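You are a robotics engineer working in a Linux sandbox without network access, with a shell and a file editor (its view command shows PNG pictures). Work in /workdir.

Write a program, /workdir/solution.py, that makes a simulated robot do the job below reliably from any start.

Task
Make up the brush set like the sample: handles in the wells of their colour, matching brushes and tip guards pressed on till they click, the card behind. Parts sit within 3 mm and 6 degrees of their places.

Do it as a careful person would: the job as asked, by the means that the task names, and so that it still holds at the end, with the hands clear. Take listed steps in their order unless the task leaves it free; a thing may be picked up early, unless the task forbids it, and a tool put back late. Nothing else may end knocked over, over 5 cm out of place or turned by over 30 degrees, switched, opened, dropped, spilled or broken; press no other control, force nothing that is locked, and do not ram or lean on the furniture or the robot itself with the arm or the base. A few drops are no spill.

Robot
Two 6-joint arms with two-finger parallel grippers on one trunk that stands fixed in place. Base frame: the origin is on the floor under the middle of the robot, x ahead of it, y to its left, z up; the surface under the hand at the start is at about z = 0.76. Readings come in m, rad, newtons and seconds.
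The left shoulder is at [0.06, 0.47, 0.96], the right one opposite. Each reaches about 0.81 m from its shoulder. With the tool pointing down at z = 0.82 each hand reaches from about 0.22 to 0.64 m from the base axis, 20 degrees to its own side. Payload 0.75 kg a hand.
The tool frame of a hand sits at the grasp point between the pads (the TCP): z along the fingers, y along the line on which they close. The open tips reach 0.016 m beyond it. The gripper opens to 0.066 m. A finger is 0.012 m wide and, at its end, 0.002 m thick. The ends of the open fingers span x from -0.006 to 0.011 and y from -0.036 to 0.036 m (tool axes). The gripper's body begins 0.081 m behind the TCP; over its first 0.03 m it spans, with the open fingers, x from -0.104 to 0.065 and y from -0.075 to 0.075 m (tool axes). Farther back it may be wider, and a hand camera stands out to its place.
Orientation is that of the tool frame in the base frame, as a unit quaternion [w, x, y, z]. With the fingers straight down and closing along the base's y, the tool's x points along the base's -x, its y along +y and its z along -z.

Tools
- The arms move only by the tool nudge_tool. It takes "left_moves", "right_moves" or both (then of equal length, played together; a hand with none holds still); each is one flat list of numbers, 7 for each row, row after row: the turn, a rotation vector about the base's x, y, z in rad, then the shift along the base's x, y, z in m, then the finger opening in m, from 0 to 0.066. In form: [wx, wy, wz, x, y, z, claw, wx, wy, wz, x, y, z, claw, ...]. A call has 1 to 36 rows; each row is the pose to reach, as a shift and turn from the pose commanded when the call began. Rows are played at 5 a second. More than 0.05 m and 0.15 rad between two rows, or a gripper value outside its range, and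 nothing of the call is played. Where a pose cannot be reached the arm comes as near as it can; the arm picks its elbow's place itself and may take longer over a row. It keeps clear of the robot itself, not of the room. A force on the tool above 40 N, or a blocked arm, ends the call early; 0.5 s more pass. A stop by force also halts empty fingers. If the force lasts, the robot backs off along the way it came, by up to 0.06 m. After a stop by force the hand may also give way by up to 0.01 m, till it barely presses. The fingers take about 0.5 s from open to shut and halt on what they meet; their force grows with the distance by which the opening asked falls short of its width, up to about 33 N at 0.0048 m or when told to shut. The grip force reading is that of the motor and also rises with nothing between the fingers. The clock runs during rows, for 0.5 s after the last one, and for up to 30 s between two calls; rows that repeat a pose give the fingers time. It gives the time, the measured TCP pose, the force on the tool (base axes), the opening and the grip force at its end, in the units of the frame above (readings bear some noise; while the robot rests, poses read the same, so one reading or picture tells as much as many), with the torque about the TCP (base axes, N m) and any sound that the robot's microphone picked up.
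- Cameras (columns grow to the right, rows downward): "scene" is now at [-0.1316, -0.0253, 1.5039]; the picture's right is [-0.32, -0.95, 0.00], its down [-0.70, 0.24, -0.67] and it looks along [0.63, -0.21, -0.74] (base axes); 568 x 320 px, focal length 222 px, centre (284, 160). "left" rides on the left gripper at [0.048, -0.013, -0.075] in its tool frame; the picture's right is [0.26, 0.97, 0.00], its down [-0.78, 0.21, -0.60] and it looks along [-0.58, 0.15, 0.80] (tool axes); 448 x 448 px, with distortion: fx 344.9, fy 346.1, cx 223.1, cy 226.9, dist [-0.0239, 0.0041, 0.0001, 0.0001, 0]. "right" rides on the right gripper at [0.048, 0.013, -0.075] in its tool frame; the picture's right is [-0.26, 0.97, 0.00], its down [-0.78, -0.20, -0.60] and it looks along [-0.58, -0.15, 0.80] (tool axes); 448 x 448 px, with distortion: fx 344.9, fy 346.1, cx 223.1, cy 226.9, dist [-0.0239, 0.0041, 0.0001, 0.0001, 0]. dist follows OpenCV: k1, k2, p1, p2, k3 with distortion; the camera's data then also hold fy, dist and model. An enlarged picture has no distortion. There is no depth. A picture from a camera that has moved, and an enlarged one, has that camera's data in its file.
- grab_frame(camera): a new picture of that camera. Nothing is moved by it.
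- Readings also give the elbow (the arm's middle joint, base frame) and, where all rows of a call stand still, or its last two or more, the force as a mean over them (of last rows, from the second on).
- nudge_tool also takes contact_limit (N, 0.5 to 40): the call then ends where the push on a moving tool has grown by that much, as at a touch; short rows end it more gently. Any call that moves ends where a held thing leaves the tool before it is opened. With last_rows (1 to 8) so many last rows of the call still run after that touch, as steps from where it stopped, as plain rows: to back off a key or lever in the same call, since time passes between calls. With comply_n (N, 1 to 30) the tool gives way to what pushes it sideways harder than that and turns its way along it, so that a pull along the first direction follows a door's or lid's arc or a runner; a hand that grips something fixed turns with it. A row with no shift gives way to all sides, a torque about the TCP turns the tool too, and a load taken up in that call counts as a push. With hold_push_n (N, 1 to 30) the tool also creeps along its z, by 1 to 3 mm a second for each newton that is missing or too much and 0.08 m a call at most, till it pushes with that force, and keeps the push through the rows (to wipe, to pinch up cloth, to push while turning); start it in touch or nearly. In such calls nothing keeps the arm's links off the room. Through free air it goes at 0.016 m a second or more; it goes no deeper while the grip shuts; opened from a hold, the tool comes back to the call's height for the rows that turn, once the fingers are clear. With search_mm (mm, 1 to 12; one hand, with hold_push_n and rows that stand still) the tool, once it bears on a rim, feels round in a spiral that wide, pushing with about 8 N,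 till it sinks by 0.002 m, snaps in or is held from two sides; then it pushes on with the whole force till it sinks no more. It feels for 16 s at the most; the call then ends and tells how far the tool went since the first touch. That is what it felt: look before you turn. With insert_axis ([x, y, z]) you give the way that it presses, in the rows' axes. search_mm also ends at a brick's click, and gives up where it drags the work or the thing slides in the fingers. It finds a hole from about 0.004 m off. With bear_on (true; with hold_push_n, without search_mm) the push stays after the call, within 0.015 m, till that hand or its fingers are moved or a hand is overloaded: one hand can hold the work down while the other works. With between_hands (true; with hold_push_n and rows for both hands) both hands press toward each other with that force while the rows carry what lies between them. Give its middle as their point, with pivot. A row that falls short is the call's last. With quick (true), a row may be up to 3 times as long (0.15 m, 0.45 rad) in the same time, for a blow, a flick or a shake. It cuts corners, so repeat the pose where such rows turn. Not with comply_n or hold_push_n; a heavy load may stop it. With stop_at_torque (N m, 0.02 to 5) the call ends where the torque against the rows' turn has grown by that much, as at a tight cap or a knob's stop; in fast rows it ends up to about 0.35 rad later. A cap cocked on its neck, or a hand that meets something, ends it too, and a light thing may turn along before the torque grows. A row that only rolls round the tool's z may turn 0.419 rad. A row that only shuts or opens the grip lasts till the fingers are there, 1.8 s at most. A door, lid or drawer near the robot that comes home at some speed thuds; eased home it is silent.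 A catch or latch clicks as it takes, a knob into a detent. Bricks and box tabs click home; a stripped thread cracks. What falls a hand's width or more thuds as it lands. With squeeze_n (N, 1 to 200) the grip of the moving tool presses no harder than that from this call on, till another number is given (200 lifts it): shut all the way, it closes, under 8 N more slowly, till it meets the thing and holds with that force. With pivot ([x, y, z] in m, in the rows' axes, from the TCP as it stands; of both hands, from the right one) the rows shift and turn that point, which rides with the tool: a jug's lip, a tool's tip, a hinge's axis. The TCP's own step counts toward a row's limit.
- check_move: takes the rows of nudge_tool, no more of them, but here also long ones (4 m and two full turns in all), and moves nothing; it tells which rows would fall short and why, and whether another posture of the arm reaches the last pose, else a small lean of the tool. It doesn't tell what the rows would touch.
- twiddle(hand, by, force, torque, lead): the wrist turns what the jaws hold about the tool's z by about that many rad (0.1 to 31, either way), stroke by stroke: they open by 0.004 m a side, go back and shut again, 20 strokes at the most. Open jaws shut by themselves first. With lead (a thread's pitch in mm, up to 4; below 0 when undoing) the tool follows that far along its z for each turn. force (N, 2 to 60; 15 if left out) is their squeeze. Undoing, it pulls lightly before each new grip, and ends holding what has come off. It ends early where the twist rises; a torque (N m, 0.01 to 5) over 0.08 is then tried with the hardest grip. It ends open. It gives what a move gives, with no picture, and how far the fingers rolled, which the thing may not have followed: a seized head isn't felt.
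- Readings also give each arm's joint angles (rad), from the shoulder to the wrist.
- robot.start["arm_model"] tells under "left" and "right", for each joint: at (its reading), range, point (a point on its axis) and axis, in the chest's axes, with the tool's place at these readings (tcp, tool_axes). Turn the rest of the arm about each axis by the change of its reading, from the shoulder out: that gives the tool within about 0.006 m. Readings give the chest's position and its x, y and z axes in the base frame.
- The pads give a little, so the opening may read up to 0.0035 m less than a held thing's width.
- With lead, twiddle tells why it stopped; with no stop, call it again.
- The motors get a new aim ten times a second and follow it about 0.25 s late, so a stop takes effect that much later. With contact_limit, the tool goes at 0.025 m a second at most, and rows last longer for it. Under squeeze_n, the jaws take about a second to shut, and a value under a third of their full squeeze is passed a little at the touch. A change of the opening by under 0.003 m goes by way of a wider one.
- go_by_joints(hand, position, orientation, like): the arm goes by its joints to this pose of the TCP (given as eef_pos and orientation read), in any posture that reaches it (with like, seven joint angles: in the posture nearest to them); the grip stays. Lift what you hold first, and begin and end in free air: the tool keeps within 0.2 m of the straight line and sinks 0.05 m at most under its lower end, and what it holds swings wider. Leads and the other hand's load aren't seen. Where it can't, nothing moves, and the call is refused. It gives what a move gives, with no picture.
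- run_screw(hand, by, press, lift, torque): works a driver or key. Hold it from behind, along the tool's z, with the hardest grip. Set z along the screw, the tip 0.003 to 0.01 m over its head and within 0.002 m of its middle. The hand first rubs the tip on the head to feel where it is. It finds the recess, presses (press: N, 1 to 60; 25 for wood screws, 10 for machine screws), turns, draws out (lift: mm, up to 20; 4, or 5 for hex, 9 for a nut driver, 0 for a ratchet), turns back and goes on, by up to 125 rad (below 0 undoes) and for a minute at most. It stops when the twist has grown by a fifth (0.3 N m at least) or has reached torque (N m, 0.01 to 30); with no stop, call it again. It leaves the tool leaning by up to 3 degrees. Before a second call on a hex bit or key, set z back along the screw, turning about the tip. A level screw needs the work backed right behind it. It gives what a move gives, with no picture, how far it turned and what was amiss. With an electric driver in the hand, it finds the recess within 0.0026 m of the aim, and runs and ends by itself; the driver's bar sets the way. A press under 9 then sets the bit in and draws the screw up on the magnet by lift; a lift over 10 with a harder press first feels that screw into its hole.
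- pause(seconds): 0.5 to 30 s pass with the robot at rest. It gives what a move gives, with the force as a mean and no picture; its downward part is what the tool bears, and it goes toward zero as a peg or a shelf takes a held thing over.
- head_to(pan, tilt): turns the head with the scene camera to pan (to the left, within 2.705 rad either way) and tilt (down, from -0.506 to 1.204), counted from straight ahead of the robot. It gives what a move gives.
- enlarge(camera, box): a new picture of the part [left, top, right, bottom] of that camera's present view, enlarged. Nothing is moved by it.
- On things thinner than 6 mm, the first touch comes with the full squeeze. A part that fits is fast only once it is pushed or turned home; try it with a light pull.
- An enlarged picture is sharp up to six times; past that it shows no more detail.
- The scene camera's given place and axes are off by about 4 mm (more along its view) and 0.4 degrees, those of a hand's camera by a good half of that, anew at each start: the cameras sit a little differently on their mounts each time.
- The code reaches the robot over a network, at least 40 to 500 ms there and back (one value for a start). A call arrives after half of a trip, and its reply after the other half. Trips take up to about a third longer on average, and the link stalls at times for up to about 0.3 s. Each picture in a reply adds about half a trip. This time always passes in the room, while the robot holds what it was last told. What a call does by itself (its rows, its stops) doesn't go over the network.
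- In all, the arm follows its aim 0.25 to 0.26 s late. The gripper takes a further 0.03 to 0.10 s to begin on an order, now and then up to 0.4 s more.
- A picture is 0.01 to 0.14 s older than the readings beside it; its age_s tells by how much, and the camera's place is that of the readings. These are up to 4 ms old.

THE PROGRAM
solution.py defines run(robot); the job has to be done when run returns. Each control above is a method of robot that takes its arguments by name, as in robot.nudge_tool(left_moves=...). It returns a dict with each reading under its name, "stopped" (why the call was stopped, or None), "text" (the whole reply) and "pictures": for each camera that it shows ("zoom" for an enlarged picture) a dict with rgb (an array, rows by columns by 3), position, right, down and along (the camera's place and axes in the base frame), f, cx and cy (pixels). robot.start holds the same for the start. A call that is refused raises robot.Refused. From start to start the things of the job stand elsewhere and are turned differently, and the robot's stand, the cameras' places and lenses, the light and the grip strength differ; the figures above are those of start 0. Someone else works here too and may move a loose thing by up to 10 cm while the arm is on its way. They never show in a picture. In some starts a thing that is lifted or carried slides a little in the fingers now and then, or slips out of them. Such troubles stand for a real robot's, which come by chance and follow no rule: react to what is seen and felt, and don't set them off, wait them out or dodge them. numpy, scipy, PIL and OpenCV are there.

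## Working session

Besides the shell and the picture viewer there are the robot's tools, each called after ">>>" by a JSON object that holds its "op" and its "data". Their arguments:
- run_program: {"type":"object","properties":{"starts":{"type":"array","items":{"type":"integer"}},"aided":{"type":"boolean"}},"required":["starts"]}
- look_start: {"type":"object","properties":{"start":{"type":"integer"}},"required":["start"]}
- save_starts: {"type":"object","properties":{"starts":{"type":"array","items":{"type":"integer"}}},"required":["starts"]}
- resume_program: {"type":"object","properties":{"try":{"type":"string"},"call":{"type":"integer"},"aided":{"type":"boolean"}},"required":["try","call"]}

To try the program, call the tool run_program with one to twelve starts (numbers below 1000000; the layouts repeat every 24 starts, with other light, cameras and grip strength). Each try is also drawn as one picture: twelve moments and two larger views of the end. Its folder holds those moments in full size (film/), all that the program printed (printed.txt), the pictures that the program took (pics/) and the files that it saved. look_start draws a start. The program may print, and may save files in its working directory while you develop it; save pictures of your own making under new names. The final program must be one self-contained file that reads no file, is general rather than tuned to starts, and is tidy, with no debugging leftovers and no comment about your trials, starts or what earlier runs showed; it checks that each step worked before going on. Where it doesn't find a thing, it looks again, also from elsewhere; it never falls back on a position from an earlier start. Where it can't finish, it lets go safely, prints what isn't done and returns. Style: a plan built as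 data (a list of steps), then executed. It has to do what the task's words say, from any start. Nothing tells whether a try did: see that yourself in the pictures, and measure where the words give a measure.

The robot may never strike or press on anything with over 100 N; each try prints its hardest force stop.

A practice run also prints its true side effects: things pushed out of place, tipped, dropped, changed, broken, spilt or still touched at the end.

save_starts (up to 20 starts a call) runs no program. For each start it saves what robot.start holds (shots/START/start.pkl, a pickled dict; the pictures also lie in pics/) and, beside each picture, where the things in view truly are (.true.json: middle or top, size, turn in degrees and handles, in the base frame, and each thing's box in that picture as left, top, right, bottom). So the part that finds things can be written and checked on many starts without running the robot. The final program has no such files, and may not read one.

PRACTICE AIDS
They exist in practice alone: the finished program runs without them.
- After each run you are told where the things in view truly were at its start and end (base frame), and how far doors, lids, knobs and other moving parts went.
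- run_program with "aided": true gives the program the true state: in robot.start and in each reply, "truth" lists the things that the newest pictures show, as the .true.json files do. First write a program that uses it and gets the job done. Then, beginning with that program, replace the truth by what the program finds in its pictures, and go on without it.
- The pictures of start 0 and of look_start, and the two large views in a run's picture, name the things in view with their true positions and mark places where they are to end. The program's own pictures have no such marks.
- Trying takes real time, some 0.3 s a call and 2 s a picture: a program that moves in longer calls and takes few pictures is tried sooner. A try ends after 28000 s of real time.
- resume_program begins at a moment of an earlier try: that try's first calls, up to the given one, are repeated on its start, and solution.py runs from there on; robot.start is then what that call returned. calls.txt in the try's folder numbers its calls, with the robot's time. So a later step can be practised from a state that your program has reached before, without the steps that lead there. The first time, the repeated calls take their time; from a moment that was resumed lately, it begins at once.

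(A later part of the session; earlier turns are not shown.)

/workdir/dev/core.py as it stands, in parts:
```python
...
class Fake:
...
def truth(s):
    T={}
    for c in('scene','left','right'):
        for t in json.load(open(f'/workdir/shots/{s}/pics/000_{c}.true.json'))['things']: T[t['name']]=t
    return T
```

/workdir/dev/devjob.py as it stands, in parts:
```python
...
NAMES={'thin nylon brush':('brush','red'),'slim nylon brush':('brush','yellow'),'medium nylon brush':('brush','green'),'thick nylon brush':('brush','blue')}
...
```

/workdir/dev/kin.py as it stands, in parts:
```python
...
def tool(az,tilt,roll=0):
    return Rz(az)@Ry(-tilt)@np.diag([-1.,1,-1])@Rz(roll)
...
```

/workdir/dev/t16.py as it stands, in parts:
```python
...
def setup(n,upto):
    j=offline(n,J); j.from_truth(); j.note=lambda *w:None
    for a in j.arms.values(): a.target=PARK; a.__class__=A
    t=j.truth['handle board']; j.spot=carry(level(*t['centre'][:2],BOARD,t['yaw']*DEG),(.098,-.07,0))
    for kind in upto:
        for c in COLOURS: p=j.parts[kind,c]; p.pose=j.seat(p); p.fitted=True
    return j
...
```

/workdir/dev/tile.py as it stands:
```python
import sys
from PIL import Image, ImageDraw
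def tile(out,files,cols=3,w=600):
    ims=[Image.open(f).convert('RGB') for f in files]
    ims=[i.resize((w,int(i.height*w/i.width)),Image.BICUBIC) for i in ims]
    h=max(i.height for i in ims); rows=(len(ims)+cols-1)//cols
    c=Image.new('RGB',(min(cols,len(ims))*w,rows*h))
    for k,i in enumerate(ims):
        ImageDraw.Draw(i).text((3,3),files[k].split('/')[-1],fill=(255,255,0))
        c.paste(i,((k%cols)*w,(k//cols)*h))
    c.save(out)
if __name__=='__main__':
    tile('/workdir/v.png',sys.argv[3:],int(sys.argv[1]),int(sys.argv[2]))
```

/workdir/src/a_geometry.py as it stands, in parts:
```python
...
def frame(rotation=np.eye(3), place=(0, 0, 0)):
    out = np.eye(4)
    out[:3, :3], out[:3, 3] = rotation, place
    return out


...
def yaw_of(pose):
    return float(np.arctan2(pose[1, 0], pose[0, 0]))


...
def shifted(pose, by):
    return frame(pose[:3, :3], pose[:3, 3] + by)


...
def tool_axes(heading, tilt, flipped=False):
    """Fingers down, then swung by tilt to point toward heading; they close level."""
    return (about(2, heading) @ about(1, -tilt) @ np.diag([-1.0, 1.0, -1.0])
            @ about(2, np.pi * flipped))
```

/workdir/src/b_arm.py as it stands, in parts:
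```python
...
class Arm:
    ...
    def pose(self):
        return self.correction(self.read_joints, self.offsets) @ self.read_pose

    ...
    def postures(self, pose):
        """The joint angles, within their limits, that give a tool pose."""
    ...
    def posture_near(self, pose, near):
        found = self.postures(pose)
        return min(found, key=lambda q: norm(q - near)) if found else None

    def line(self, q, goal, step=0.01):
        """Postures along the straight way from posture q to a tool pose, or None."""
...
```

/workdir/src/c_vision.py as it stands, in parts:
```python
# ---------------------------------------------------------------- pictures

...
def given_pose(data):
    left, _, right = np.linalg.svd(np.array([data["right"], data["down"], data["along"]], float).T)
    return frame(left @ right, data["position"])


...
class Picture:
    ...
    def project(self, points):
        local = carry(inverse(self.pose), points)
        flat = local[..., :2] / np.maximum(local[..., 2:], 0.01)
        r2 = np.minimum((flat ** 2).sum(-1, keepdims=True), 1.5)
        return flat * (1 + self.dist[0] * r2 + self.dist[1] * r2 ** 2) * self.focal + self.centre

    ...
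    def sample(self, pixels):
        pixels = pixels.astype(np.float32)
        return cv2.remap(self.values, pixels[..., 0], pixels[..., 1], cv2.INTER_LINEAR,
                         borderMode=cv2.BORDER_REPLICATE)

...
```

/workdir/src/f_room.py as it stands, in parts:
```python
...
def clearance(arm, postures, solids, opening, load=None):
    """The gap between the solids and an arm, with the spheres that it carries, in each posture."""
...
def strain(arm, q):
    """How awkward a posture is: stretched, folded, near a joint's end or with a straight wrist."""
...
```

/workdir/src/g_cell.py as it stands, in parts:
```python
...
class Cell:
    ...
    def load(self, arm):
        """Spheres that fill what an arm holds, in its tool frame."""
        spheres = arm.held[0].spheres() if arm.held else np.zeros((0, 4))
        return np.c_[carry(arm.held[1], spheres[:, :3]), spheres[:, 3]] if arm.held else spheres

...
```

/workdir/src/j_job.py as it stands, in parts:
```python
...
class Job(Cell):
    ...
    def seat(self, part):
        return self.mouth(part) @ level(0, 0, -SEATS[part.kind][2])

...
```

```bash
cd /workdir; cat src/j_job.py src/k_card.py
```

```text
# ---------------------------------------------------------------- the job

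# Where the pads take a part (its height, and how far beyond the TCP), and what each angle
# between the fingers and the part's axis costs.
GRIPS = {
    "handle": (0.068, 0.004, {15: 0, 25: 0.2, 5: 0.2, 35: 1, 45: 2.5, 60: 4}),
    "brush": (0.028, 0.007, {60: 0, 52: 0.5, 68: 0.7}),
    "guard": (0.011, 0.010, {30: 0, 20: 0.2, 40: 0.4, 50: 1.5, 65: 3}),
}
# What a part goes on, the height of that one's mouth, how deep it goes, and the presses to try.
SEATS = {
    "handle": (None, 0.0, 0.028, (4,)),
    "brush": ("handle", 0.08, 0.014, (5, 9, 13, 17)),
    "guard": ("brush", 0.134, 0.008, (3, 6, 10)),
    "card": (None, 0.0, 0.018, (2,)),
}
ENTRY = {"handle": 0.006, "brush": 0.0055, "guard": 0.004}
BEARING_ERROR = 0.35 * MM
HEADINGS = np.arange(-180, 180, 10) * DEG
BACK, RISE = 0.055, 0.035
DETOUR = 4.0          # the cost of setting a part down for the other hand


class Job(Cell):

    def mouth(self, part):
        """Where the lower end of a part enters what it goes on."""
        if part.kind == "card":
            return self.stand @ level(0, SLOT_Y, -LEDGE)
        base, height = SEATS[part.kind][:2]
        if base is None:
            return self.stand @ level(*WELLS[part.colour])
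        return self.parts[base, part.colour].pose @ level(0, 0, height)

    def seat(self, part):
        return self.mouth(part) @ level(0, 0, -SEATS[part.kind][2])

    def stances_for(self, arm, part, pose, held):
        """Rated postures that have the part, held that way, at a pose, in any turn about its axis."""
        tools = [pose @ level(0, 0, 0, heading) @ inverse(held) for heading in HEADINGS]
        base = self.parts.get((SEATS[part.kind][0], part.colour))
        at_seat = base is not None and base.fitted and norm(pose[:3, 3] - self.seat(part)[:3, 3]) < 0.02
        solids = self.solids(arm, [part, base] if at_seat else [part], min(pose[2, 3], BOARD) - MM, PARK)
        found = stances(arm, tools, solids, 2 * part.radius + 0.016, BACK, RISE)
        near = arm.target if arm.held else np.array([0, 0, 0, 0, 0.5, 0])
        return sorted(((cost + 0.25 * norm((q - near)[3:]), index, q) for cost, index, q in found),
                      key=lambda stance: stance[0])

    def choose(self, parts):
        """The part, arm and posture with which fitting one of these parts is the easiest."""
        plans = []
        for part in parts:
            height, depth, tilts = GRIPS[part.kind]
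            for arm in self.arms.values():
                for tilt, cost in tilts.items():
                    if plans and cost > min(plan[0] for plan in plans):
                        break
                    axes = tool_axes(0, tilt * DEG)
                    held = inverse(frame(axes, UP * height - axes @ (PAD_MIDDLE, 0, depth)))
                    for taking, _, q in self.stances_for(arm, part, part.pose, held)[:1]:
                        leaving = [s[0] for s in self.stances_for(arm, part, self.seat(part), held)[:1]]
                        if norm((part.pose[:3, 3] - self.spot)[:2]) > 0.02 or part.pose[2, 2] < 0.9:
                            leaving += [s[0] + DETOUR for s in
                                        self.stances_for(arm, part, level(*self.spot), held)[:1]]
                        if leaving:
                            plans.append((cost + taking + min(leaving), part, arm, q))
        if not plans:
            raise Setback(f"no hand can get at the {parts[0].name}")
        best = min(plans, key=lambda plan: plan[0])
        self.note("plan", best[1].name, best[2].side, best[0], best[3])
        return best[1:]

    def take(self, arm, part, q):
        tool = arm.forward(q)
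        grasp, back = inverse(part.pose) @ tool, -tool[:3, 2]
        self.travel(arm, arm.posture_near(shifted(tool, back * BACK), q), 2 * part.radius + 0.018)
        self.sight(arm, part, upright_spread(4 * MM, MM, 0.5 * DEG))
        arm.settle(shifted(part.pose @ grasp, back * 0.014), back, 1.2 * MM, 3)
        self.sight(arm, part, upright_spread(0.5 * MM, 0.5 * MM, 0.2 * DEG))
        tool = part.pose @ grasp
        arm.glide(tool, 0.2)
        self.state(arm, "at")
        arm.grip(0)
        self.state(arm, "shut")
        arm.held, part.sunk = (part, inverse(arm.pose) @ part.pose), 0.0
        arm.glide(shifted(tool, UP * RISE), 0.3)
        self.state(arm, "up")
        self.sight_held(arm)

    def let_go(self, arm, opening=None):
        part, held = arm.held
        part.pose, part.spread = arm.pose @ held, upright_spread(1.5 * MM, 2 * MM, DEG)
        arm.rest()
        arm.play([arm.target] * 2)
        arm.grip(opening or 2 * part.radius + 0.014)
        arm.held = None
        tool = arm.forward(arm.target)
        arm.glide(shifted(tool, -tool[:3, 2] * BACK), 0.5)

    def set_down(self, arm, q):
        """Stands the held part on the free spot, where either hand can take it."""
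        part, held = arm.held
        tool = axis_onto(arm.forward(q), held, level(*self.spot))
        self.travel(arm, arm.posture_near(shifted(tool, UP * 0.025), q))
        self.sight_held(arm)
        for floor in (BOARD, TABLE):
            arm.glide(axis_onto(tool, arm.held[1], level(*self.spot[:2], floor - 4.5 * MM)), 0.12)
            self.state(arm, "down")
            if (arm.pose @ arm.held[1])[2, 3] > floor - 2.3 * MM:
                break
        self.let_go(arm)
        self.sight(arm, part, 0)

    def stand_off(self, arm, q, points, seen):
        """A posture near q from which the hand's camera sees some points past what the hand holds."""
        (part, held), tool, eye = arm.held, arm.forward(q), self.eye(arm.side)
        away = unit((tool[:3, 0] - tool[:3, 2]) * [1, 1, 0])
        solids, load, rated = self.solids(arm), self.load(arm), [(1.5, 0, q)]
        for shift in [away * a + tool[:3, 1] * b + UP * c for a in (0, 0.03, 0.06, 0.1)
                      for b in (0, -0.025, 0.025, -0.045, 0.045) for c in (0, 0.04)]:
            further = arm.posture_near(shifted(tool, shift), q)
            if further is not None and clearance(arm, further, solids, arm.width, load) > 8 * MM:
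                there = arm.forward(further)
                eye.pose = there @ arm.mount
                view = self.screened(eye.behind(finger_bodies(there, arm.width) + part.bodies(there @ held)),
                                     points.mean(0), [part, *seen])
                hidden = 1 - view.shows(view.project(points), 10).mean()
                rated.append((hidden + 4 * norm(shift) + 0.3 * norm(further - q), len(rated), further))
        return min(rated)[2]

    def near_finger(self, arm, eye):
        return min(finger_bodies(arm.pose, arm.width), key=lambda body: norm(body.mean(0) - eye))

    def watch_post(self, arm, spread):
        """A posture in which the other hand sees a held part and its base, from a side that tells the most."""
        (part, held), watcher = arm.held, self.other(arm)
        pose, well, eye = arm.pose @ held, self.stand @ level(*WELLS[part.colour]), self.eye(watcher.side)
        own = [p for p in self.parts.values() if p.colour == part.colour and p.fitted] + [part]
        marks = [carry(pose, np.vstack([circle(part.radius, (0, 0, z), 8) for z in (0.002, 0.012)])),
                 carry(well, np.vstack([circle(0.01, (0, 0, z), 8) for z in (0, 0.025, 0.05)]))]
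        rated = []
        for cost, q in self.viewpoints(watcher, (pose[:3, 3] + well[:3, 3]) / 2 + UP * 0.01, 0.3,
                                       range(-70, 71, 10), (30, 45, 60)):
            tool = watcher.forward(q)
            eye.pose = tool @ watcher.mount
            view = eye.behind(finger_bodies(tool, FULL_OPEN) + hand_bodies(arm.pose)
                              + [self.near_finger(arm, eye.pose[:3, 3])])
            shown = [self.screened(view, m.mean(0), own).shows(view.project(m), 10).mean() for m in marks]
            across = unit(np.cross(UP, pose[:3, 3] - eye.pose[:3, 3]))[:2]
            after = np.linalg.inv(np.linalg.inv(spread) + np.outer(across, across) / BEARING_ERROR ** 2)
            if shown[0] > 0.35 and shown[1] > 0.6:
                rated.append((np.sqrt(np.trace(after)) / MM + 0.1 * cost + 0.03 * norm(q - watcher.target)
                              - 0.3 * sum(shown), len(rated), q))
        return min(rated)[2] if rated else None

    def watch(self, arm, bias, spread):
        """Measures with the other hand's camera how far a held part is beside its base's axis.

        Returns the updated bias, which is added to the mouth's place, and its spread.
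        """
        (part, held), side = arm.held, self.other(arm).side
        well, loose = self.stand @ level(*WELLS[part.colour]), upright_spread(3 * MM, 2 * MM, 0.7 * DEG)
        if part.kind == "handle":
            base = self.fit_stand(self.picture(side)) @ level(*WELLS[part.colour]), None
        else:
            stem, handle = Part("handle", part.colour, STEM[:1 + (part.kind == "guard")]), self.parts["handle", part.colour]
            pic = self.picture(side, carry(well, [(0, 0, -0.02), (0, 0, 0.09)]), 4)
            base = self.fit(pic, stem, handle.pose, loose, handle.sunk)
        pose = arm.pose @ held
        pic = self.picture(side, part.surround(pose, 0.018), 4)
        eye = pic.pose[:3, 3]
        seen = self.fit(pic, part, pose, loose, 0, [self.near_finger(arm, eye)])
        if not base:
            raise Setback("the stand is not where it was")
        if not seen:
            return bias, spread
        across = unit(np.cross(base[0][:3, 2], base[0][:3, 3] - eye))
        beside = across @ (seen[0][:3, 3] - eye)
        surprise = across @ (pose - self.mouth(part))[:3, 3] - across[:2] @ bias - beside
        gain = spread @ across[:2] / (across[:2] @ spread @ across[:2] + BEARING_ERROR ** 2)
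        self.note("watch", across[:2] * 10, "beside", beside / MM, "surprise", surprise / MM, (bias + gain * surprise) / MM)
        return bias + gain * surprise, spread - np.outer(gain, across[:2] @ spread)

    def sunk(self, arm):
        """How far the held part has gone into its mouth."""
        part, held = arm.held
        return (self.mouth(part) - arm.pose @ held)[2, 3]

    def enter(self, arm, over):
        """Lowers the held part by steps; tells whether it goes in rather than bears on the rim."""
        entry = ENTRY[arm.held[0].kind]
        for depth in entry + np.array([0, 3, 6]) * MM:
            arm.glide(over(-depth), 0.1)
            self.state(arm, "enter")
            if self.sunk(arm) > entry:
                return True
            if self.sunk(arm) < depth - 3.5 * MM and arm.reading("contact_force")[2] > 5:
                break
        return False

    def sight_mouth(self, arm, doubt):
        """Looks at the held part and at what it goes on, with the same hand's camera."""
        part, pic = arm.held[0], self.picture(arm.side)
        self.sight_held(arm, pic)
        if part.kind == "handle":
            self.move_stand(self.fit_stand(pic))
        else:
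            self.sight(arm, self.parts["handle", part.colour], upright_spread(doubt, doubt / 3, 0.1 * DEG), pic)

    def bring(self, arm, q):
        """Brings the held part over its mouth, with a look at that on the way."""
        part, tool = arm.held[0], arm.forward(q)

        def hover(gap):
            return arm.posture_near(axis_onto(tool, arm.held[1], shifted(self.mouth(part), UP * gap)), q)

        if part.kind == "handle":
            self.travel(arm, self.stand_off(arm, hover(0.02), carry(self.mouth(part), circle(0.02, (0, 0, 0), 12)), []))
            self.sight_mouth(arm, 2 * MM)
        elif part.kind == "brush":
            handle = self.parts["handle", part.colour]
            top = carry(handle.pose, np.vstack([circle(0.013, (0, 0, z), 6) for z in (0.05, 0.08, 0.09)]))
            self.travel(arm, self.stand_off(arm, hover(0.02), top, [handle]))
            self.sight_mouth(arm, 2 * MM)
        self.travel(arm, hover(0.012))
        if part.kind == "brush":
            self.sight_mouth(arm, 0.4 * MM)
        else:
            self.sight_held(arm)

    def insert(self, arm, q):
        part, watcher = arm.held[0], self.other(arm)
        tool, (_, _, depth, forces) = arm.forward(q), SEATS[part.kind]
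        bias, spread = np.zeros(2), np.eye(2) * (2.5 * MM if part.kind == "guard" else 0.5 * MM) ** 2

        def over(gap):
            return axis_onto(tool, arm.held[1], shifted(self.mouth(part), np.r_[bias, gap]))

        self.bring(arm, q)
        for attempt in range(6):
            for _ in range(3):
                post = self.watch_post(arm, spread) if np.trace(spread) > (0.9 * MM) ** 2 else None
                if post is not None:
                    self.travel(watcher, post, FULL_OPEN, 0.03)
                    bias, spread = self.watch(arm, bias, spread)
            arm.settle(over(0.004), UP, 0.8 * MM, 7)
            self.state(arm, "over")
            self.explore(arm, part, over, bias, spread)
            clicks = self.link.clicks
            if self.enter(arm, over):
                if depth - self.sunk(arm) > 3 * MM:
                    arm.glide(over(-depth), 0.15)
                    self.state(arm, "down")
                for force in forces:
                    if self.link.clicks == clicks:
                        arm.press(force, self.seat(part)[:3, 3])
                        self.state(arm, f"press {force}")
                arm.press(0, self.seat(part)[:3, 3])
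                if self.link.clicks > clicks or part.kind != "guard":
                    break
            arm.glide(over(0.014), 0.3)
            self.sight_held(arm)
            spread = spread + np.eye(2) * (0.4 * MM * (attempt + 1)) ** 2
        else:
            raise Setback(f"the {part.name} does not go in")
        self.let_go(arm)
        part.sunk = {"handle": depth + 2 * MM, "brush": depth, "guard": 0.0}[part.kind]
        if part.kind != "handle" and self.link.clicks == clicks:
            raise Setback(f"the {part.name} did not click")
        part.fitted = True
        self.sight(arm, part, 0)
        self.note("fitted", part.name, twist_to(self.seat(part), part.pose) / UNITS)

    def fit_one(self, kind):
        """Fits the part of a kind that is the easiest to get at."""
        while True:
            loose = [p for p in self.parts.values() if p.kind == kind and not p.fitted]
            part, arm, q = self.choose(loose)
            self.park(self.other(arm))
            self.take(arm, part, q)
            direct = self.stances_for(arm, part, self.seat(part), arm.held[1])
            aside = self.stances_for(arm, part, level(*self.spot), arm.held[1])
            if direct and (not aside or direct[0][0] < aside[0][0] + DETOUR + 1):
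                return self.insert(arm, direct[0][2])
            self.set_down(arm, aside[0][2])


# ---------------------------------------------------------------- the card

CARD_GRIP = np.array([0.07, 0.0, 0.1])          # from a top corner, so that the hand is clear of the brushes
CARD_TILTS = {45: 0, 55: 0.1, 35: 0.3, 65: 0.4, 25: 1, 78: 1.5}

# The way into the slot, for the lower corner at the hand's end of the card: mm toward the far end,
# behind the slot and above the ledge; degrees that the far end dips, and that it leads toward the step.
CARD_WAY = (
    ("above the ledge", -3.0, 6.0, 22.0, 3.0, 1.0),
    ("far corner on the ledge", -3.0, 6.0, 3.5, 3.0, 1.0),
    ("against the step", -3.0, -2.0, 3.5, 3.0, 1.0),
    ("far corner in the slot", -3.0, -2.0, 3.0, 5.0, 1.0),
    ("far corner at the slot's end", 1.0, -1.5, 3.0, 5.0, 0.5),
    ("near corner in the slot", 1.0, -1.0, -6.0, 3.0, 0.0),
)


class CardJob(Job):

    def sight_card(self, camera, pose, spread, dips=(0,)):
        """The card's pose as a camera sees it; it may have turned by some dips in the fingers."""
        card, holder = self.card, next((a for a in self.arms.values() if a.held), None)
        pic = self.screened(self.picture(camera, card.surround(pose, 0.02), 6), carry(pose, UP * 0.06), [card])
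        poses = [pose]
        if holder:
            pic = pic.behind(finger_bodies(holder.pose, 0.008) + hand_bodies(holder.pose))
            poses = [shifted(holder.pose, 0) @ frame(about(1, dip * DEG)) @ inverse(holder.pose) @ pose for dip in dips]
        borders = card.borders(card.sunk)
        pose, _, share = fit_edges(pic, snap_to_edges(pic, poses, spread, borders), spread, borders, 1.5 * MM)
        self.drawn(pic, pose, borders, f"card {share:.2f}")
        if share < 0.5:
            raise Setback("the card is not where it should be")
        return pose

    def card_view(self, arm, pose):
        """A posture in which a hand's camera sees a face of the card."""
        middle, eye, rated = carry(pose, UP * 0.06), self.eye(arm.side), []
        marks = carry(pose, self.card.spheres()[:, :3])
        other = self.other(arm)
        for cost, q in self.viewpoints(arm, middle, 0.3, range(-70, 71, 10), (30, 45, 60)):
            tool = arm.forward(q)
            eye.pose = tool @ arm.mount
            view = eye.behind(finger_bodies(tool, FULL_OPEN) + hand_bodies(other.pose))
            shown = self.screened(view, middle, [self.card]).shows(view.project(marks), 10).mean()
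            facing = abs(unit(middle - eye.pose[:3, 3]) @ pose[:3, 1])
            rated.append((0.1 * cost - 2 * shown - min(facing, 0.7) * 3, len(rated), q))
        if not rated:
            raise Setback("the card cannot be looked at")
        return min(rated)[2]

    def choose_card_grip(self):
        """The arm, the card's end (1 or -1), and the postures in which to take and to leave it."""
        plans = []
        for arm in self.arms.values():
            solids = self.solids(arm, [self.card], BOARD, PARK)
            for end in (1, -1):
                for tilt, cost in CARD_TILTS.items():
                    axes = tool_axes(np.pi * (end > 0), tilt * DEG)
                    grasp = frame(axes, CARD_GRIP * (end, 1, 1) - axes @ (PAD_MIDDLE, 0, 0.007))
                    taking = stances(arm, [self.card.pose @ grasp], solids, 0.03, BACK, RISE)
                    leaving = stances(arm, [self.seat(self.card) @ grasp], solids, 0.007, BACK, 0.024)
                    if taking and leaving:
                        plans.append((cost + taking[0][0] + leaving[0][0], len(plans), arm, end, taking[0][2], leaving[0][2]))
        if not plans:
            raise Setback("no hand can bring the card to the slot")
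        self.note("plan card", min(plans)[2].side, min(plans)[0], *min(plans)[3:])
        return min(plans)[2:]

    def take_card(self, arm, q):
        card = self.card
        grasp = inverse(card.pose) @ arm.forward(q)
        self.travel(arm, self.card_view(arm, card.pose), FULL_OPEN)
        before = card.pose
        card.pose = self.sight_card(arm.side, card.pose, np.diag((np.array([4, 4, 1, 1, 0.2, 1.5]) * UNITS) ** 2))
        self.note("card", card.pose[:3, 3], twist_to(before, card.pose) / UNITS)
        tool = card.pose @ grasp
        self.travel(arm, arm.posture_near(shifted(tool, -tool[:3, 2] * BACK), q), 0.03)
        arm.settle(shifted(tool, -tool[:3, 2] * 0.014), -tool[:3, 2], 1.2 * MM, 3)
        arm.glide(tool, 0.2)
        self.state(arm, "at")
        arm.grip(0)
        self.state(arm, "shut")
        if not 0.8 * MM < arm.width < 5 * MM:
            raise Setback("the card is not in the hand")
        arm.held, card.sunk = (card, flat_in_grip(inverse(arm.pose) @ card.pose)), 0.0
        arm.glide(shifted(tool, UP * RISE), 0.2)
        self.state(arm, "up")

    def sight_held_card(self, arm):
        card, held = arm.held
        pose = arm.pose @ held
        seen = self.sight_card(self.other(arm).side, pose, upright_spread(2 * MM, 3 * MM, DEG),
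                               sorted(np.arange(-15, 16, 1.5), key=abs))
        self.note("card seen", twist_to(inverse(self.stand) @ pose, inverse(self.stand) @ seen) / UNITS,
                  "off seat", twist_to(np.eye(4), inverse(self.seat(card)) @ seen) / UNITS)
        arm.held = card, flat_in_grip(inverse(arm.pose) @ seen)
        return seen

    def slot_card(self, arm, end, q):
        card = self.card

        def tool_at(toward, behind, above, dip, lead):
            corner = level(end * (0.085 - toward * MM), behind * MM, above * MM, end * lead * DEG)
            return (self.mouth(card) @ corner @ frame(about(1, -end * dip * DEG)) @ level(-end * 0.085, 0, 0)
                    @ inverse(arm.held[1]))

        self.travel(arm, arm.posture_near(tool_at(-3, 20, 25, 3, 0), q), margin=0.012)
        self.travel(self.other(arm), self.card_view(self.other(arm), arm.pose @ arm.held[1]), FULL_OPEN, 0.03)
        self.sight_held_card(arm)
        for name, *place in CARD_WAY:
            arm.glide(tool_at(*place), 0.1)
            self.explore_card(arm, name)
        arm.glide(tool_at(0.5, -0.5, -SEATS["card"][2] / MM, 2, 0), 0.1)
        self.explore_card(arm, "down")
        arm.press(2, arm.pose[:3, 3])
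        self.explore_card(arm, "press")
        arm.press(5, arm.pose[:3, 3])
        self.explore_card(arm, "press")
        arm.press(0, arm.pose[:3, 3])
        self.let_go(arm, 0.012)
        card.sunk = SEATS["card"][2] + LEDGE
        self.note("final", twist_to(np.eye(4), inverse(self.seat(card)) @ self.sight_card(
            self.other(arm).side, card.pose, upright_spread(2 * MM, 3 * MM, DEG))) / UNITS)
        card.fitted = True

    def fit_card(self):
        arm, end, taking, leaving = self.choose_card_grip()
        self.park(self.other(arm))
        self.take_card(arm, taking)
        self.slot_card(arm, end, leaving)


def flat_in_grip(held):
    """A card's pose in the tool frame, set into the plane between the pads."""
    normal = np.array([0, np.sign(held[1, 1]), 0])
    grip = carry(inverse(held), (0, 0, 0)) * (1, 0, 1)
    axes = turn(turn_between(held[:3, 1], normal)) @ held[:3, :3]
    return frame(axes, -axes @ grip)
```

```bash
cd /workdir; cat dev/core.py dev/devjob.py dev/ex3.py dev/t16.py dev/ed.py dev/lg.sh solution.py
```

```text
import glob,pickle,json,sys,time
for _f in sorted(glob.glob('/workdir/src/[a-y]_*.py')): exec(compile(open(_f).read(),_f,'exec'))
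np.set_printoptions(linewidth=200,suppress=True,precision=4)
class Fake:
    def __init__(s,n): s.start=pickle.load(open(f'/workdir/shots/{n}/start.pkl','rb'))
def truth(s):
    T={}
    for c in('scene','left','right'):
        for t in json.load(open(f'/workdir/shots/{s}/pics/000_{c}.true.json'))['things']: T[t['name']]=t
    return T
from core import *
import os
NAMES={'thin nylon brush':('brush','red'),'slim nylon brush':('brush','yellow'),'medium nylon brush':('brush','green'),'thick nylon brush':('brush','blue')}
for c in COLOURS: NAMES[c+' handle']=('handle',c); NAMES[c+' tip guard']=('guard',c)
def fmt(x):
    if isinstance(x,np.ndarray): return '['+','.join(('%.4f' if x.size==3 and .7<x[2]<1.2 and abs(x[:2]).max()<.8 and x[0]>.15 else '%.1f')%v for v in x.ravel())+']'
    if isinstance(x,(float,np.floating)): return '%.4g'%x
    return str(x)
class Dev:
    "mixin: logging"
    def devinit(s):
        s.logf=open('log.txt','w'); s.n=0; s.calls=0; os.makedirs('fits',exist_ok=True); os.makedirs('raw',exist_ok=True)
        inner=s.link.call; s.truth={}
        for t in s.link.robot.start.get('truth') or []: s.truth[t['name']]=t
        def call(name,**a):
            r=inner(name,**a); s.calls+=1
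            for t in r.get('truth') or []: s.truth[t['name']]=t
            extra=[l for l in r['text'].split('\n') if not l.startswith(('left_','right_','chest','head pan','time_s','left joints','right joints','truth'))]
            if name not in('enlarge','grab_frame') and (r.get('stopped') or any(extra)): s.note('  >',name,r.get('stopped'),' | '.join(extra)[:300])
            return r
        s.link.call=call; s.link.trace=s.note
    def note(s,*w): print('%6.1f #%d'%(s.link.reply['time_s'],s.calls),*[fmt(x) for x in w],file=s.logf,flush=True)
    def drawn(s,pic,pose,borders,label):
        s.n+=1; k=2
        im=cv2.resize(pic.rgb,None,fx=k,fy=k,interpolation=cv2.INTER_CUBIC)
        for c in cv2.findContours(pic.covered,cv2.RETR_EXTERNAL,cv2.CHAIN_APPROX_SIMPLE)[0]: cv2.polylines(im,[c*k],True,(255,0,255),1)
        if borders:
          for _,a,b in borders(pic,pose):
            for p in (pic.project(carry(pose,a))+.5)*k-.5: cv2.circle(im,(int(p[0]*16),int(p[1]*16)),16,(255,255,255),-1,cv2.LINE_AA,4)
        cv2.putText(im,f'{s.n} #{s.calls} {label}',(5,22),0,.7,(0,255,255),2)
        cv2.imwrite(f'fits/{s.n:03d}.jpg',im[...,::-1])
        d=dict(pic.__dict__); d.pop('values'); d['masks']={}; d['rgb']=cv2.imencode('.png',d['rgb'])[1]; d['covered']=cv2.imencode('.png',d['covered'])[1]
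        pickle.dump((d,pose,label),open(f'raw/{s.n:03d}.pkl','wb'))
    def state(s,a,tag):
        x=''
        if a.held and hasattr(a.held[0],'kind') and s.mouth_known(a.held[0]) and norm((a.pose@a.held[1])[:2,3]-s.mouth(a.held[0])[:2,3])<.02: x='off '+fmt(((a.pose@a.held[1])[:3,3]-s.mouth(a.held[0])[:3,3])/MM+0.0001)
        s.note(' ',tag,'err',twist_to(a.forward(a.target),a.pose)/UNITS+[0,0,0,0,0,0],'w%.1f'%(a.width/MM),'F',np.array(a.reading('contact_force')),x)
    def checkpoint(s,tag):
        link=s.link; keep={k:s.__dict__.pop(k) for k in('logf','link')}
        for a in s.arms.values(): a.link=None
        pickle.dump((s.__dict__,link.start,link.clicks),open(f'ck_{s.calls}.pkl','wb'))
        s.__dict__.update(keep)
        for a in s.arms.values(): a.link=link
        s.note('CHECKPOINT',tag)
    @classmethod
    def restore(cls,robot,f):
        s=cls.__new__(cls); d,start,clicks=pickle.load(open(f,'rb')); s.__dict__.update(d)
        s.link=Link(robot); s.link.start=start; s.link.clicks=clicks
        for a in s.arms.values(): a.link=s.link
        if not hasattr(s,'card'):
            s.card=s.parts['card',None]=Card(); s.card.pose=shifted(s.cardpose,[-.004,.004,0]); s.fixtures.pop(-2)
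        for k,p in s.parts.items():
            if k[0]=='card': continue
            new=Part(*k); p.outlines,p.radius,p.drums=new.outlines,new.radius,new.drums
        t,n=s.truth,s.calls; s.devinit(); s.truth={**t,**s.truth}; s.calls=n; return s
    def mouth_known(s,p): return p.kind in SEATS
    def from_truth(s):
        for n,t in s.truth.items():
            if n in NAMES:
                p=s.parts[NAMES[n]]; p.pose=level(*t['centre'][:2],t['foot_top_z'][0]); p.spread=upright_spread(4*MM,1*MM,1*DEG)
                p.sunk={'handle':.014,'brush':.015,'guard':0}[p.kind]
                if p.kind!='guard': s.fixtures.append((level(*t['centre'][:2],BOARD),(0,0,.012 if p.kind=='handle' else .016),.015 if p.kind=='handle' else .01))
        t=s.truth['empty brush stand']; s.stand=level(*t['centre'][:2],STAND_TOP,t['yaw']*DEG)@level(0,-.011,0)
        t=s.truth['header card']; s.cardpose=level(*t['centre'][:2],BOARD,t['yaw']*DEG)
        s.card.pose=s.cardpose; s.fixtures+=[box(np.eye(4),(t['centre'][0]+.09,-1,0),(2,1,1.0))]
def find_checkpoint(robot):
    import re
    for f in sorted(glob.glob('/workdir/runs/*/ck_*.pkl'),reverse=True):
        n=int(re.findall(r'ck_(\d+)',f)[0])
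        try: T=[float(l.split()[0]) for l in open(os.path.dirname(f)+'/log.txt') if f'#{n} CHECKPOINT' in l]
        except OSError: continue
        if T and abs(T[0]-robot.start['time_s'])<.15:
            d=pickle.load(open(f,'rb'))[0]
            if all(abs(a.target-a.offsets-np.array(robot.start[a.side+'_joint angles'])[JOINTS]).max()<.05 for a in d['arms'].values()): return f
def loadraw(f):
    d,pose,label=pickle.load(open(f,'rb')); pic=Picture.__new__(Picture); pic.__dict__.update(d)
    pic.rgb=cv2.imdecode(d['rgb'],-1); pic.covered=cv2.imdecode(d['covered'],-1); pic.values=pic.rgb.astype(np.float32); return pic,pose,label
def offline(n,cls):
    f=Fake(n); f.start['truth']=list(truth(n).values()); j=cls(f); j.truth={t['name']:t for t in f.start['truth']}; return j
from devjob import *
import traceback
class J(Dev,CardJob):
    def explore_card(s,arm,name):
        s.state(arm,name); h=arm.held
        try: s.sight_held_card(arm)
        except Setback as e: s.note(e)
        arm.held=h; s.drawn(s.picture(arm.side),None,None,name)
    def explore(s,arm,part,over,bias,spread):
        if part.kind!='guard': return
        s.note('sigma',np.sqrt(np.linalg.eigvalsh(spread))/MM*10)
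        s.drawn(s.picture(arm.side,np.vstack([part.surround(arm.pose@arm.held[1],.012),s.mouth(part)[:3,3]-UP*.02]),2.5),None,None,'over')
        if norm(s.other(arm).target-PARK)>.2: s.watch(arm,bias,spread)
def tiles(j):
    out=[]
    for y0,y1 in((-.02,.36),(-.34,.04),(-.68,-.3)):
        out.append(j.picture('scene',np.array([(x,y,z) for x,z in((.24,.76),(.56,.89)) for y in(y0,y1)]),6)); j.drawn(out[-1],None,None,'tile')
    return out
def go(robot):
    if robot.start['time_s']>1: j=J.restore(robot,find_checkpoint(robot))
    else:
        j=J(robot); j.devinit(); R,L=j.arms['right'],j.arms['left']
        R.jump(PARK); L.jump(PARK); j.link.call('head_to',pan=-0.2,tilt=0.95)
        j.drawn(j.picture('scene'),None,None,'scene'); tiles(j); j.from_truth(); pickle.dump(j.truth,open('truth.pkl','wb')); j.calibrate_arms()
        t=j.truth['handle board']; j.spot=carry(level(*t['centre'][:2],BOARD,t['yaw']*DEG),(.098,-.07,0))
    try:
        for kind in('handle','brush','guard'):
            while any(p.kind==kind and not p.fitted for p in j.parts.values()): j.fit_one(kind); j.checkpoint(kind)
        j.fit_card()
    except Exception: j.note(traceback.format_exc()); print(traceback.format_exc()[-100:])
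    tiles(j)
from ex3 import *
class A(Arm):
    joints=property(lambda s:s.target); pose=property(lambda s:s.forward(s.target)); width=property(lambda s:.011 if s.held else .066)
def setup(n,upto):
    j=offline(n,J); j.from_truth(); j.note=lambda *w:None
    for a in j.arms.values(): a.target=PARK; a.__class__=A
    t=j.truth['handle board']; j.spot=carry(level(*t['centre'][:2],BOARD,t['yaw']*DEG),(.098,-.07,0))
    for kind in upto:
        for c in COLOURS: p=j.parts[kind,c]; p.pose=j.seat(p); p.fitted=True
    return j
if __name__=='__main__':
  for n in map(int,sys.argv[1:]):
    j=setup(n,('handle','brush')); print(n,'yaw %.0f'%(yaw_of(j.stand)/DEG),end=': '); t0=time.time()
    L=lambda:[p for p in j.parts.values() if p.kind=='guard' and not p.fitted and p.pose is not None]
    while L():
        try: p,a,q=j.choose(L())
        except Setback as e: print(e); break
        held=inverse(a.forward(q))@p.pose; d=j.stances_for(a,p,j.seat(p),held); aside=j.stances_for(a,p,level(*j.spot),held)
        if not(d and (not aside or d[0][0]<aside[0][0]+DETOUR+1)): p.pose=level(*j.spot); print('relay',end=' '); continue
        a.held=(p,held); a.target=a.posture_near(shifted(a.forward(d[0][2]),UP*.02),d[0][2]); S=np.eye(2)*(2.5*MM)**2; w=j.other(a); k=0
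        while k<3 and np.trace(S)>(.9*MM)**2:
            post=j.watch_post(a,S)
            if post is None: break
            r=route(w,w.target,post,j.solids(w),FULL_OPEN,None,.03)
            if r is None: print('NOROUTE',end=' ')
            w.target=post; x=unit(np.cross(UP,(a.pose@held-w.pose@w.mount)[:3,3]))[:2]; S=np.linalg.inv(np.linalg.inv(S)+np.outer(x,x)/BEARING_ERROR**2); k+=1
        print(f'{p.colour[0]}{a.side[0].upper()}%.0f/{k}/%.1f'%(np.arccos(-held[2,2])/DEG,np.sqrt(np.trace(S))/MM),end=' ')
        a.held=None; a.target=w.target=PARK; p.pose=j.seat(p); p.fitted=True
    try: a,e,q0,q1=j.choose_card_grip(); print('card',a.side,e,'%.0f'%(np.arccos(-a.forward(q0)[2,2])/DEG),'%.1f %.1f'%(strain(a,q0),strain(a,q1)),end=' ')
    except Setback as e: print(e,end='')
    print('%.0fs'%(time.time()-t0))
def sub(f,a,b,n=1):
    f='/workdir/'+f; s=open(f).read(); assert a in s,(f,a); open(f,'w').write(s.replace(a,b) if n==0 else s.replace(a,b,n))
def between(f,a,b,new):
    f='/workdir/'+f; s=open(f).read(); i=s.index(a); j=s.index(b,i+1) if b else len(s); open(f,'w').write(s[:i]+new+s[j:])
#!/bin/bash
# lg.sh RUN FROMPATTERN EXCLUDE
sed -n "/$2/,\$p" /workdir/runs/$1/log.txt | grep -v "^ *File\|^    \|view \|settle\|CHECK${3:+\\|$3}" | sed 's/  */ /g; s/err \[\([^,]*,[^,]*,[^,]*\),[^]]*\]/e[\1]/' | cut -c1-150
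import sys; sys.path.insert(0,'/workdir/dev')
from ex3 import *
def run(robot): go(robot)
```

```bash
cd /workdir/dev; cat > t17.py <<'EOF'
from t16 import *
def why(arm,tool,solids,opening,back,rise):
    ps=arm.postures(tool)
    if not ps: return 'reach'
    out=[]
    for q in ps:
        way=[q]+[arm.posture_near(shifted(tool,by*sh),q) for by in(-tool[:3,2]*back,UP*rise) for sh in(.5,1)]
        if any(p is None for p in way): out.append('way'); continue
        if not all(np.abs(p-q).max()<1 and abs(p[4])>.25 for p in way): out.append('sing'); continue
        g=[(clearance(arm,way,[s],opening).min(),i) for i,s in enumerate(solids)]
        out.append('%.0f#%d/s%.1f'%(min(g)[0]/MM,min(g)[1],strain(arm,q)))
    return ','.join(out)
for n in map(int,sys.argv[1:]):
    try: j=setup(n,('handle','brush','guard'))
    except KeyError: continue
    print(n,'stand',j.stand[:2,3],'yaw %.0f'%(yaw_of(j.stand)/DEG),'card',j.card.pose[:2,3],'%.0f'%(yaw_of(j.card.pose)/DEG))
    for arm in j.arms.values():
        solids=j.solids(arm,[j.card],BOARD,PARK)
        for end in(1,-1):
            row=[]
            for tilt in(25,45,65):
                axes=tool_axes(np.pi*(end>0),tilt*DEG); grasp=frame(axes,CARD_GRIP*(end,1,1)-axes@(PAD_MIDDLE,0,.007))
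                row.append(why(arm,j.card.pose@grasp,solids,.03,BACK,RISE)+' > '+why(arm,j.seat(j.card)@grasp,solids,.007,BACK,.024))
            print('   ',arm.side,end,' | '.join(row))
print(len(solids))
EOF
python3 t17.py 0 5 3 7
```

```text
0 stand [ 0.4116 -0.136 ] yaw 155 card [ 0.501 -0.406] -82
    right 1 -5#13/s0.2,-5#13/s0.8 > -14#34/s0.2,-14#34/s0.8 | -13#13/s0.3,-13#13/s0.6 > -2#34/s0.3,-2#34/s0.6 | -17#13/s0.4,sing > 2#34/s0.4,2#34/s0.4
    right -1 27#13/s0.2,27#13/s0.8 > -1#22/s0.3,-1#22/s0.8 | 8#22/s0.3,8#22/s0.6 > way | -32#22/s0.4,sing > reach
    left 1 reach > reach | reach > -2#34/s0.4,-2#34/s1.0 | reach > 2#34/s0.4,2#34/s0.4
    left -1 reach > reach | reach > reach | reach > reach
5 stand [ 0.4191 -0.1182] yaw -170 card [ 0.511 -0.381] -89
    right 1 10#13/s0.2,10#13/s0.8 > -13#34/s0.1,-13#34/s0.9 | 9#13/s0.3,9#13/s0.6 > -2#34/s0.4,-2#34/s0.4 | 8#13/s0.4,8#13/s0.5 > 2#34/s0.7,2#34/s0.2
    right -1 14#13/s0.2,14#13/s0.8 > reach | 14#13/s0.3,sing > reach | -27#35/s0.6 > reach
    left 1 reach > reach | reach > reach | reach > reach
    left -1 reach > reach | reach > reach | reach > reach
3 stand [ 0.4165 -0.0781] yaw -172 card [ 0.497 -0.35 ] -85
    right 1 1#13/s0.2,1#13/s0.8 > -14#34/s0.1,-14#34/s0.9 | -4#13/s0.3,-4#13/s0.6 > -2#34/s0.3,-2#34/s0.5 | -6#13/s0.4,-6#13/s0.5 > 2#34/s0.6,2#34/s0.2
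    right -1 21#13/s0.2,21#13/s0.8 > reach | 24#13/s0.3,sing > reach | -29#35/s0.4 > reach
    left 1 reach > reach | reach > reach | reach > reach
    left -1 reach > reach | reach > reach | reach > reach
7 stand [ 0.4432 -0.134 ] yaw 123 card [ 0.486 -0.44 ] -96
    right 1 23#13/s0.2,23#13/s0.8 > -14#34/s0.2,-14#34/s0.8 | 26#13/s0.3,26#13/s0.6 > -2#34/s0.3,sing | 28#13/s0.4,28#13/s0.5 > way
    right -1 -1#13/s0.3,-1#13/s0.8 > -1#22/s0.2,-1#22/s0.8 | -7#13/s0.3,sing > -7#13/s0.3,-7#13/s0.6 | -29#35/s0.3 > -45#13/s0.4,-45#13/s0.5
    left 1 reach > -13#34/s0.5 | reach > -2#34/s1.3,-2#34/s3.7 | reach > sing,sing
    left -1 reach > reach | reach > reach | reach > reach
39
```

```bash
cd /workdir/dev; python3 - <<'EOF'
from devjob import *
for n in range(24):
    T=truth(n); s=T.get('empty brush stand'); c=T.get('header card')
    print(n,'stand',np.round(s['centre'][:2],3),'%.0f'%s['yaw'],'card',c and np.round(c['centre'],3),c and '%.0f'%c['yaw'], [ (k,np.round(v['centre'][:2],2).tolist()) for k,v in T.items() if k not in NAMES and k not in('empty brush stand','header card') and v['centre'][0]<.66 and 'board' not in k][:7])
EOF
```

```text
0 stand [ 0.407 -0.146] 155 card [ 0.501 -0.406  0.826] -82 []
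1 stand [ 0.444 -0.119] -42 card [ 0.461 -0.378  0.826] -91 [('bench drawer', [0.41, -0.07])]
2 stand [ 0.426 -0.113] -173 card [ 0.505 -0.402  0.826] -86 [('half-bald tube brush', [0.61, 0.02])]
3 stand [ 0.418 -0.089] -172 card [ 0.497 -0.35   0.826] -85 []
4 stand [ 0.401 -0.151] 53 card [ 0.47  -0.394  0.826] -92 []
5 stand [ 0.421 -0.129] -170 card [ 0.511 -0.381  0.826] -89 []
6 stand [ 0.377 -0.113] 142 card [ 0.424 -0.35   0.826] -90 [('half-bald tube brush', [0.56, 0.06]), ('bench drawer', [0.36, -0.02])]
7 stand [ 0.434 -0.14 ] 123 card [ 0.486 -0.44   0.826] -96 []
8 stand [ 0.418 -0.121] 153 card [ 0.482 -0.463  0.826] -102 []
9 stand [ 0.383 -0.209] -153 card [ 0.433 -0.463  0.826] -95 [('bristle hank', [0.55, 0.27]), ('paper band', [0.57, 0.34]), ('dotted arm cloth', [0.56, -0.34])]
10 stand [ 0.431 -0.152] 47 card [ 0.486 -0.408  0.826] -83 []
11 stand [ 0.406 -0.126] 105 card [ 0.47  -0.412  0.826] -92 [('bench drawer', [0.41, -0.07])]
12 stand [ 0.362 -0.125] 102 card [ 0.467 -0.404  0.826] -93 [('half-bald tube brush', [0.61, 0.02])]
13 stand [ 0.364 -0.129] -91 card [ 0.485 -0.406  0.826] -84 [('dotted arm cloth', [0.61, -0.29])]
14 stand [ 0.37  -0.114] 11 card [ 0.453 -0.491  0.826] -89 [('half-bald tube brush', [0.56, -0.04])]
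15 stand [ 0.378 -0.151] 133 card [ 0.438 -0.453  0.826] -76 [('bench drawer', [0.36, -0.12])]
16 stand [ 0.43  -0.137] -119 card [ 0.476 -0.415  0.826] -95 []
17 stand [ 0.479 -0.146] -93 card [ 0.491 -0.438  0.826] -99 [('half-bald tube brush', [0.61, 0.02])]
18 stand [ 0.415 -0.109] -86 card [ 0.445 -0.378  0.826] -89 []
19 stand [ 0.385 -0.098] -15 card [ 0.429 -0.377  0.826] -85 []
20 stand [ 0.394 -0.132] -108 card [ 0.469 -0.421  0.826] -88 [('dotted arm cloth', [0.61, -0.29])]
21 stand [ 0.406 -0.187] -99 card [ 0.441 -0.48   0.826] -103 []
22 stand [ 0.365 -0.063] 138 card [ 0.442 -0.366  0.826] -89 [('half-bald tube brush', [0.56, 0.06])]
23 stand [ 0.433 -0.135] 21 card [ 0.502 -0.4    0.826] -90 []
```

```bash
cd /workdir; ls runs; ls runs/012_start0/fits | head; python3 dev/tile.py 2 800 runs/012_start0/fits/004.jpg runs/012_start3/fits/004.jpg runs/012_start5/fits/004.jpg runs/012_start7/fits/004.jpg; python3 - <<'EOF'
import pickle
T=pickle.load(open('/workdir/runs/012_start0/truth.pkl','rb'))
for k,v in T.items(): print(k,v['centre'],v.get('size'),v.get('yaw'))
EOF
```

```text
002_start1
004_start0
005_start0
006_start0
006_start1
006_start4
007_start0
007_start1
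007_start2
007_start3
007_start4
007_start5
007_start6
007_start7
007_start8
008_start0
009_start0
010_start0
010_start3
010_start5
010_start7
011_start0
011_start3
011_start5
011_start7
012_start0
012_start3
012_start5
012_start7
013_start5
001.jpg
002.jpg
003.jpg
004.jpg
005.jpg
006.jpg
007.jpg
008.jpg
009.jpg
010.jpg
empty brush stand [0.407, -0.146, 0.778] [0.2, 0.066, 0.036] 155.0
red handle [0.454, 0.103, 0.809] [0.02, 0.02, 0.08] -90.0
yellow handle [0.455, 0.211, 0.809] [0.02, 0.02, 0.08] -90.0
green handle [0.454, 0.049, 0.809] [0.02, 0.02, 0.08] -90.0
blue handle [0.455, 0.157, 0.809] [0.02, 0.02, 0.08] -90.0
header card [0.501, -0.406, 0.826] [0.17, 0.003, 0.115] -82.0
thin nylon brush [0.389, -0.394, 0.837] [0.014, 0.014, 0.134] -82.0
red tip guard [0.365, 0.065, 0.777] [0.012, 0.012, 0.016] 93.0
slim nylon brush [0.403, -0.501, 0.837] [0.02, 0.02, 0.134] -82.0
yellow tip guard [0.379, 0.172, 0.777] [0.012, 0.012, 0.016] -46.0
medium nylon brush [0.381, -0.341, 0.837] [0.028, 0.028, 0.134] -82.0
green tip guard [0.36, 0.212, 0.777] [0.012, 0.012, 0.016] -90.0
thick nylon brush [0.396, -0.448, 0.837] [0.035, 0.035, 0.134] -82.0
blue tip guard [0.359, 0.104, 0.777] [0.012, 0.012, 0.016] -90.0
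brush board [0.442, -0.414, 0.772] [0.24, 0.2, 0.025] -82.0
handle board [0.409, 0.13, 0.77] [0.24, 0.2, 0.021] -90.0
bench drawer [0.408, -0.07, 0.669] None None
```

View /workdir/v.png

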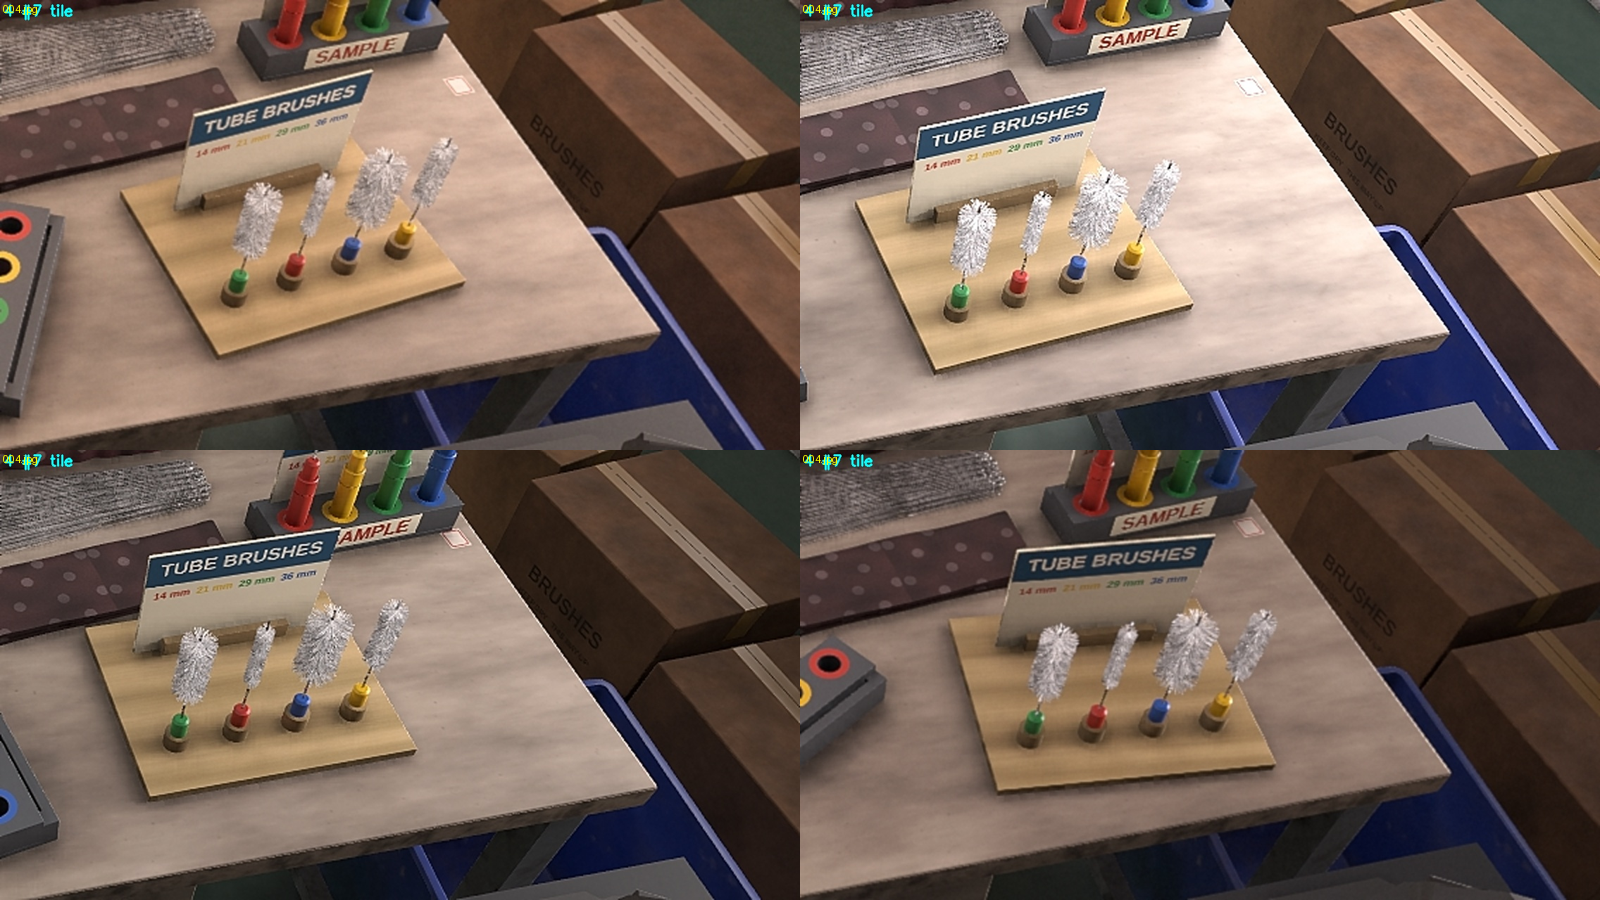

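```bash
cd /workdir/dev; cat > t18.py <<'EOF'
from devjob import *
ims=[]
for n in range(24):
    f=Fake(n); d=f.start['pictures']['scene']; pic=Picture(d,given_pose(d))
    xs=np.arange(.2,.95,.003); ys=np.arange(.45,-.8,-.003)
    P=np.array([[(x,y,.78) for y in ys] for x in xs[::-1]])
    im=np.clip(pic.sample(pic.project(P)),0,255).astype(np.uint8).copy()
    for x in(.3,.5,.6,.7): r=int((.95-x)/.003); cv2.line(im,(0,r),(im.shape[1],r),(0,255,255),1)
    cv2.putText(im,str(n),(5,20),0,.7,(255,255,255),2); ims.append(im)
cv2.imwrite('/workdir/v.png',np.vstack([np.hstack(ims[i:i+4]) for i in range(0,24,4)])[...,::-1])
EOF
python3 t18.py
```

```text
(no output)
```

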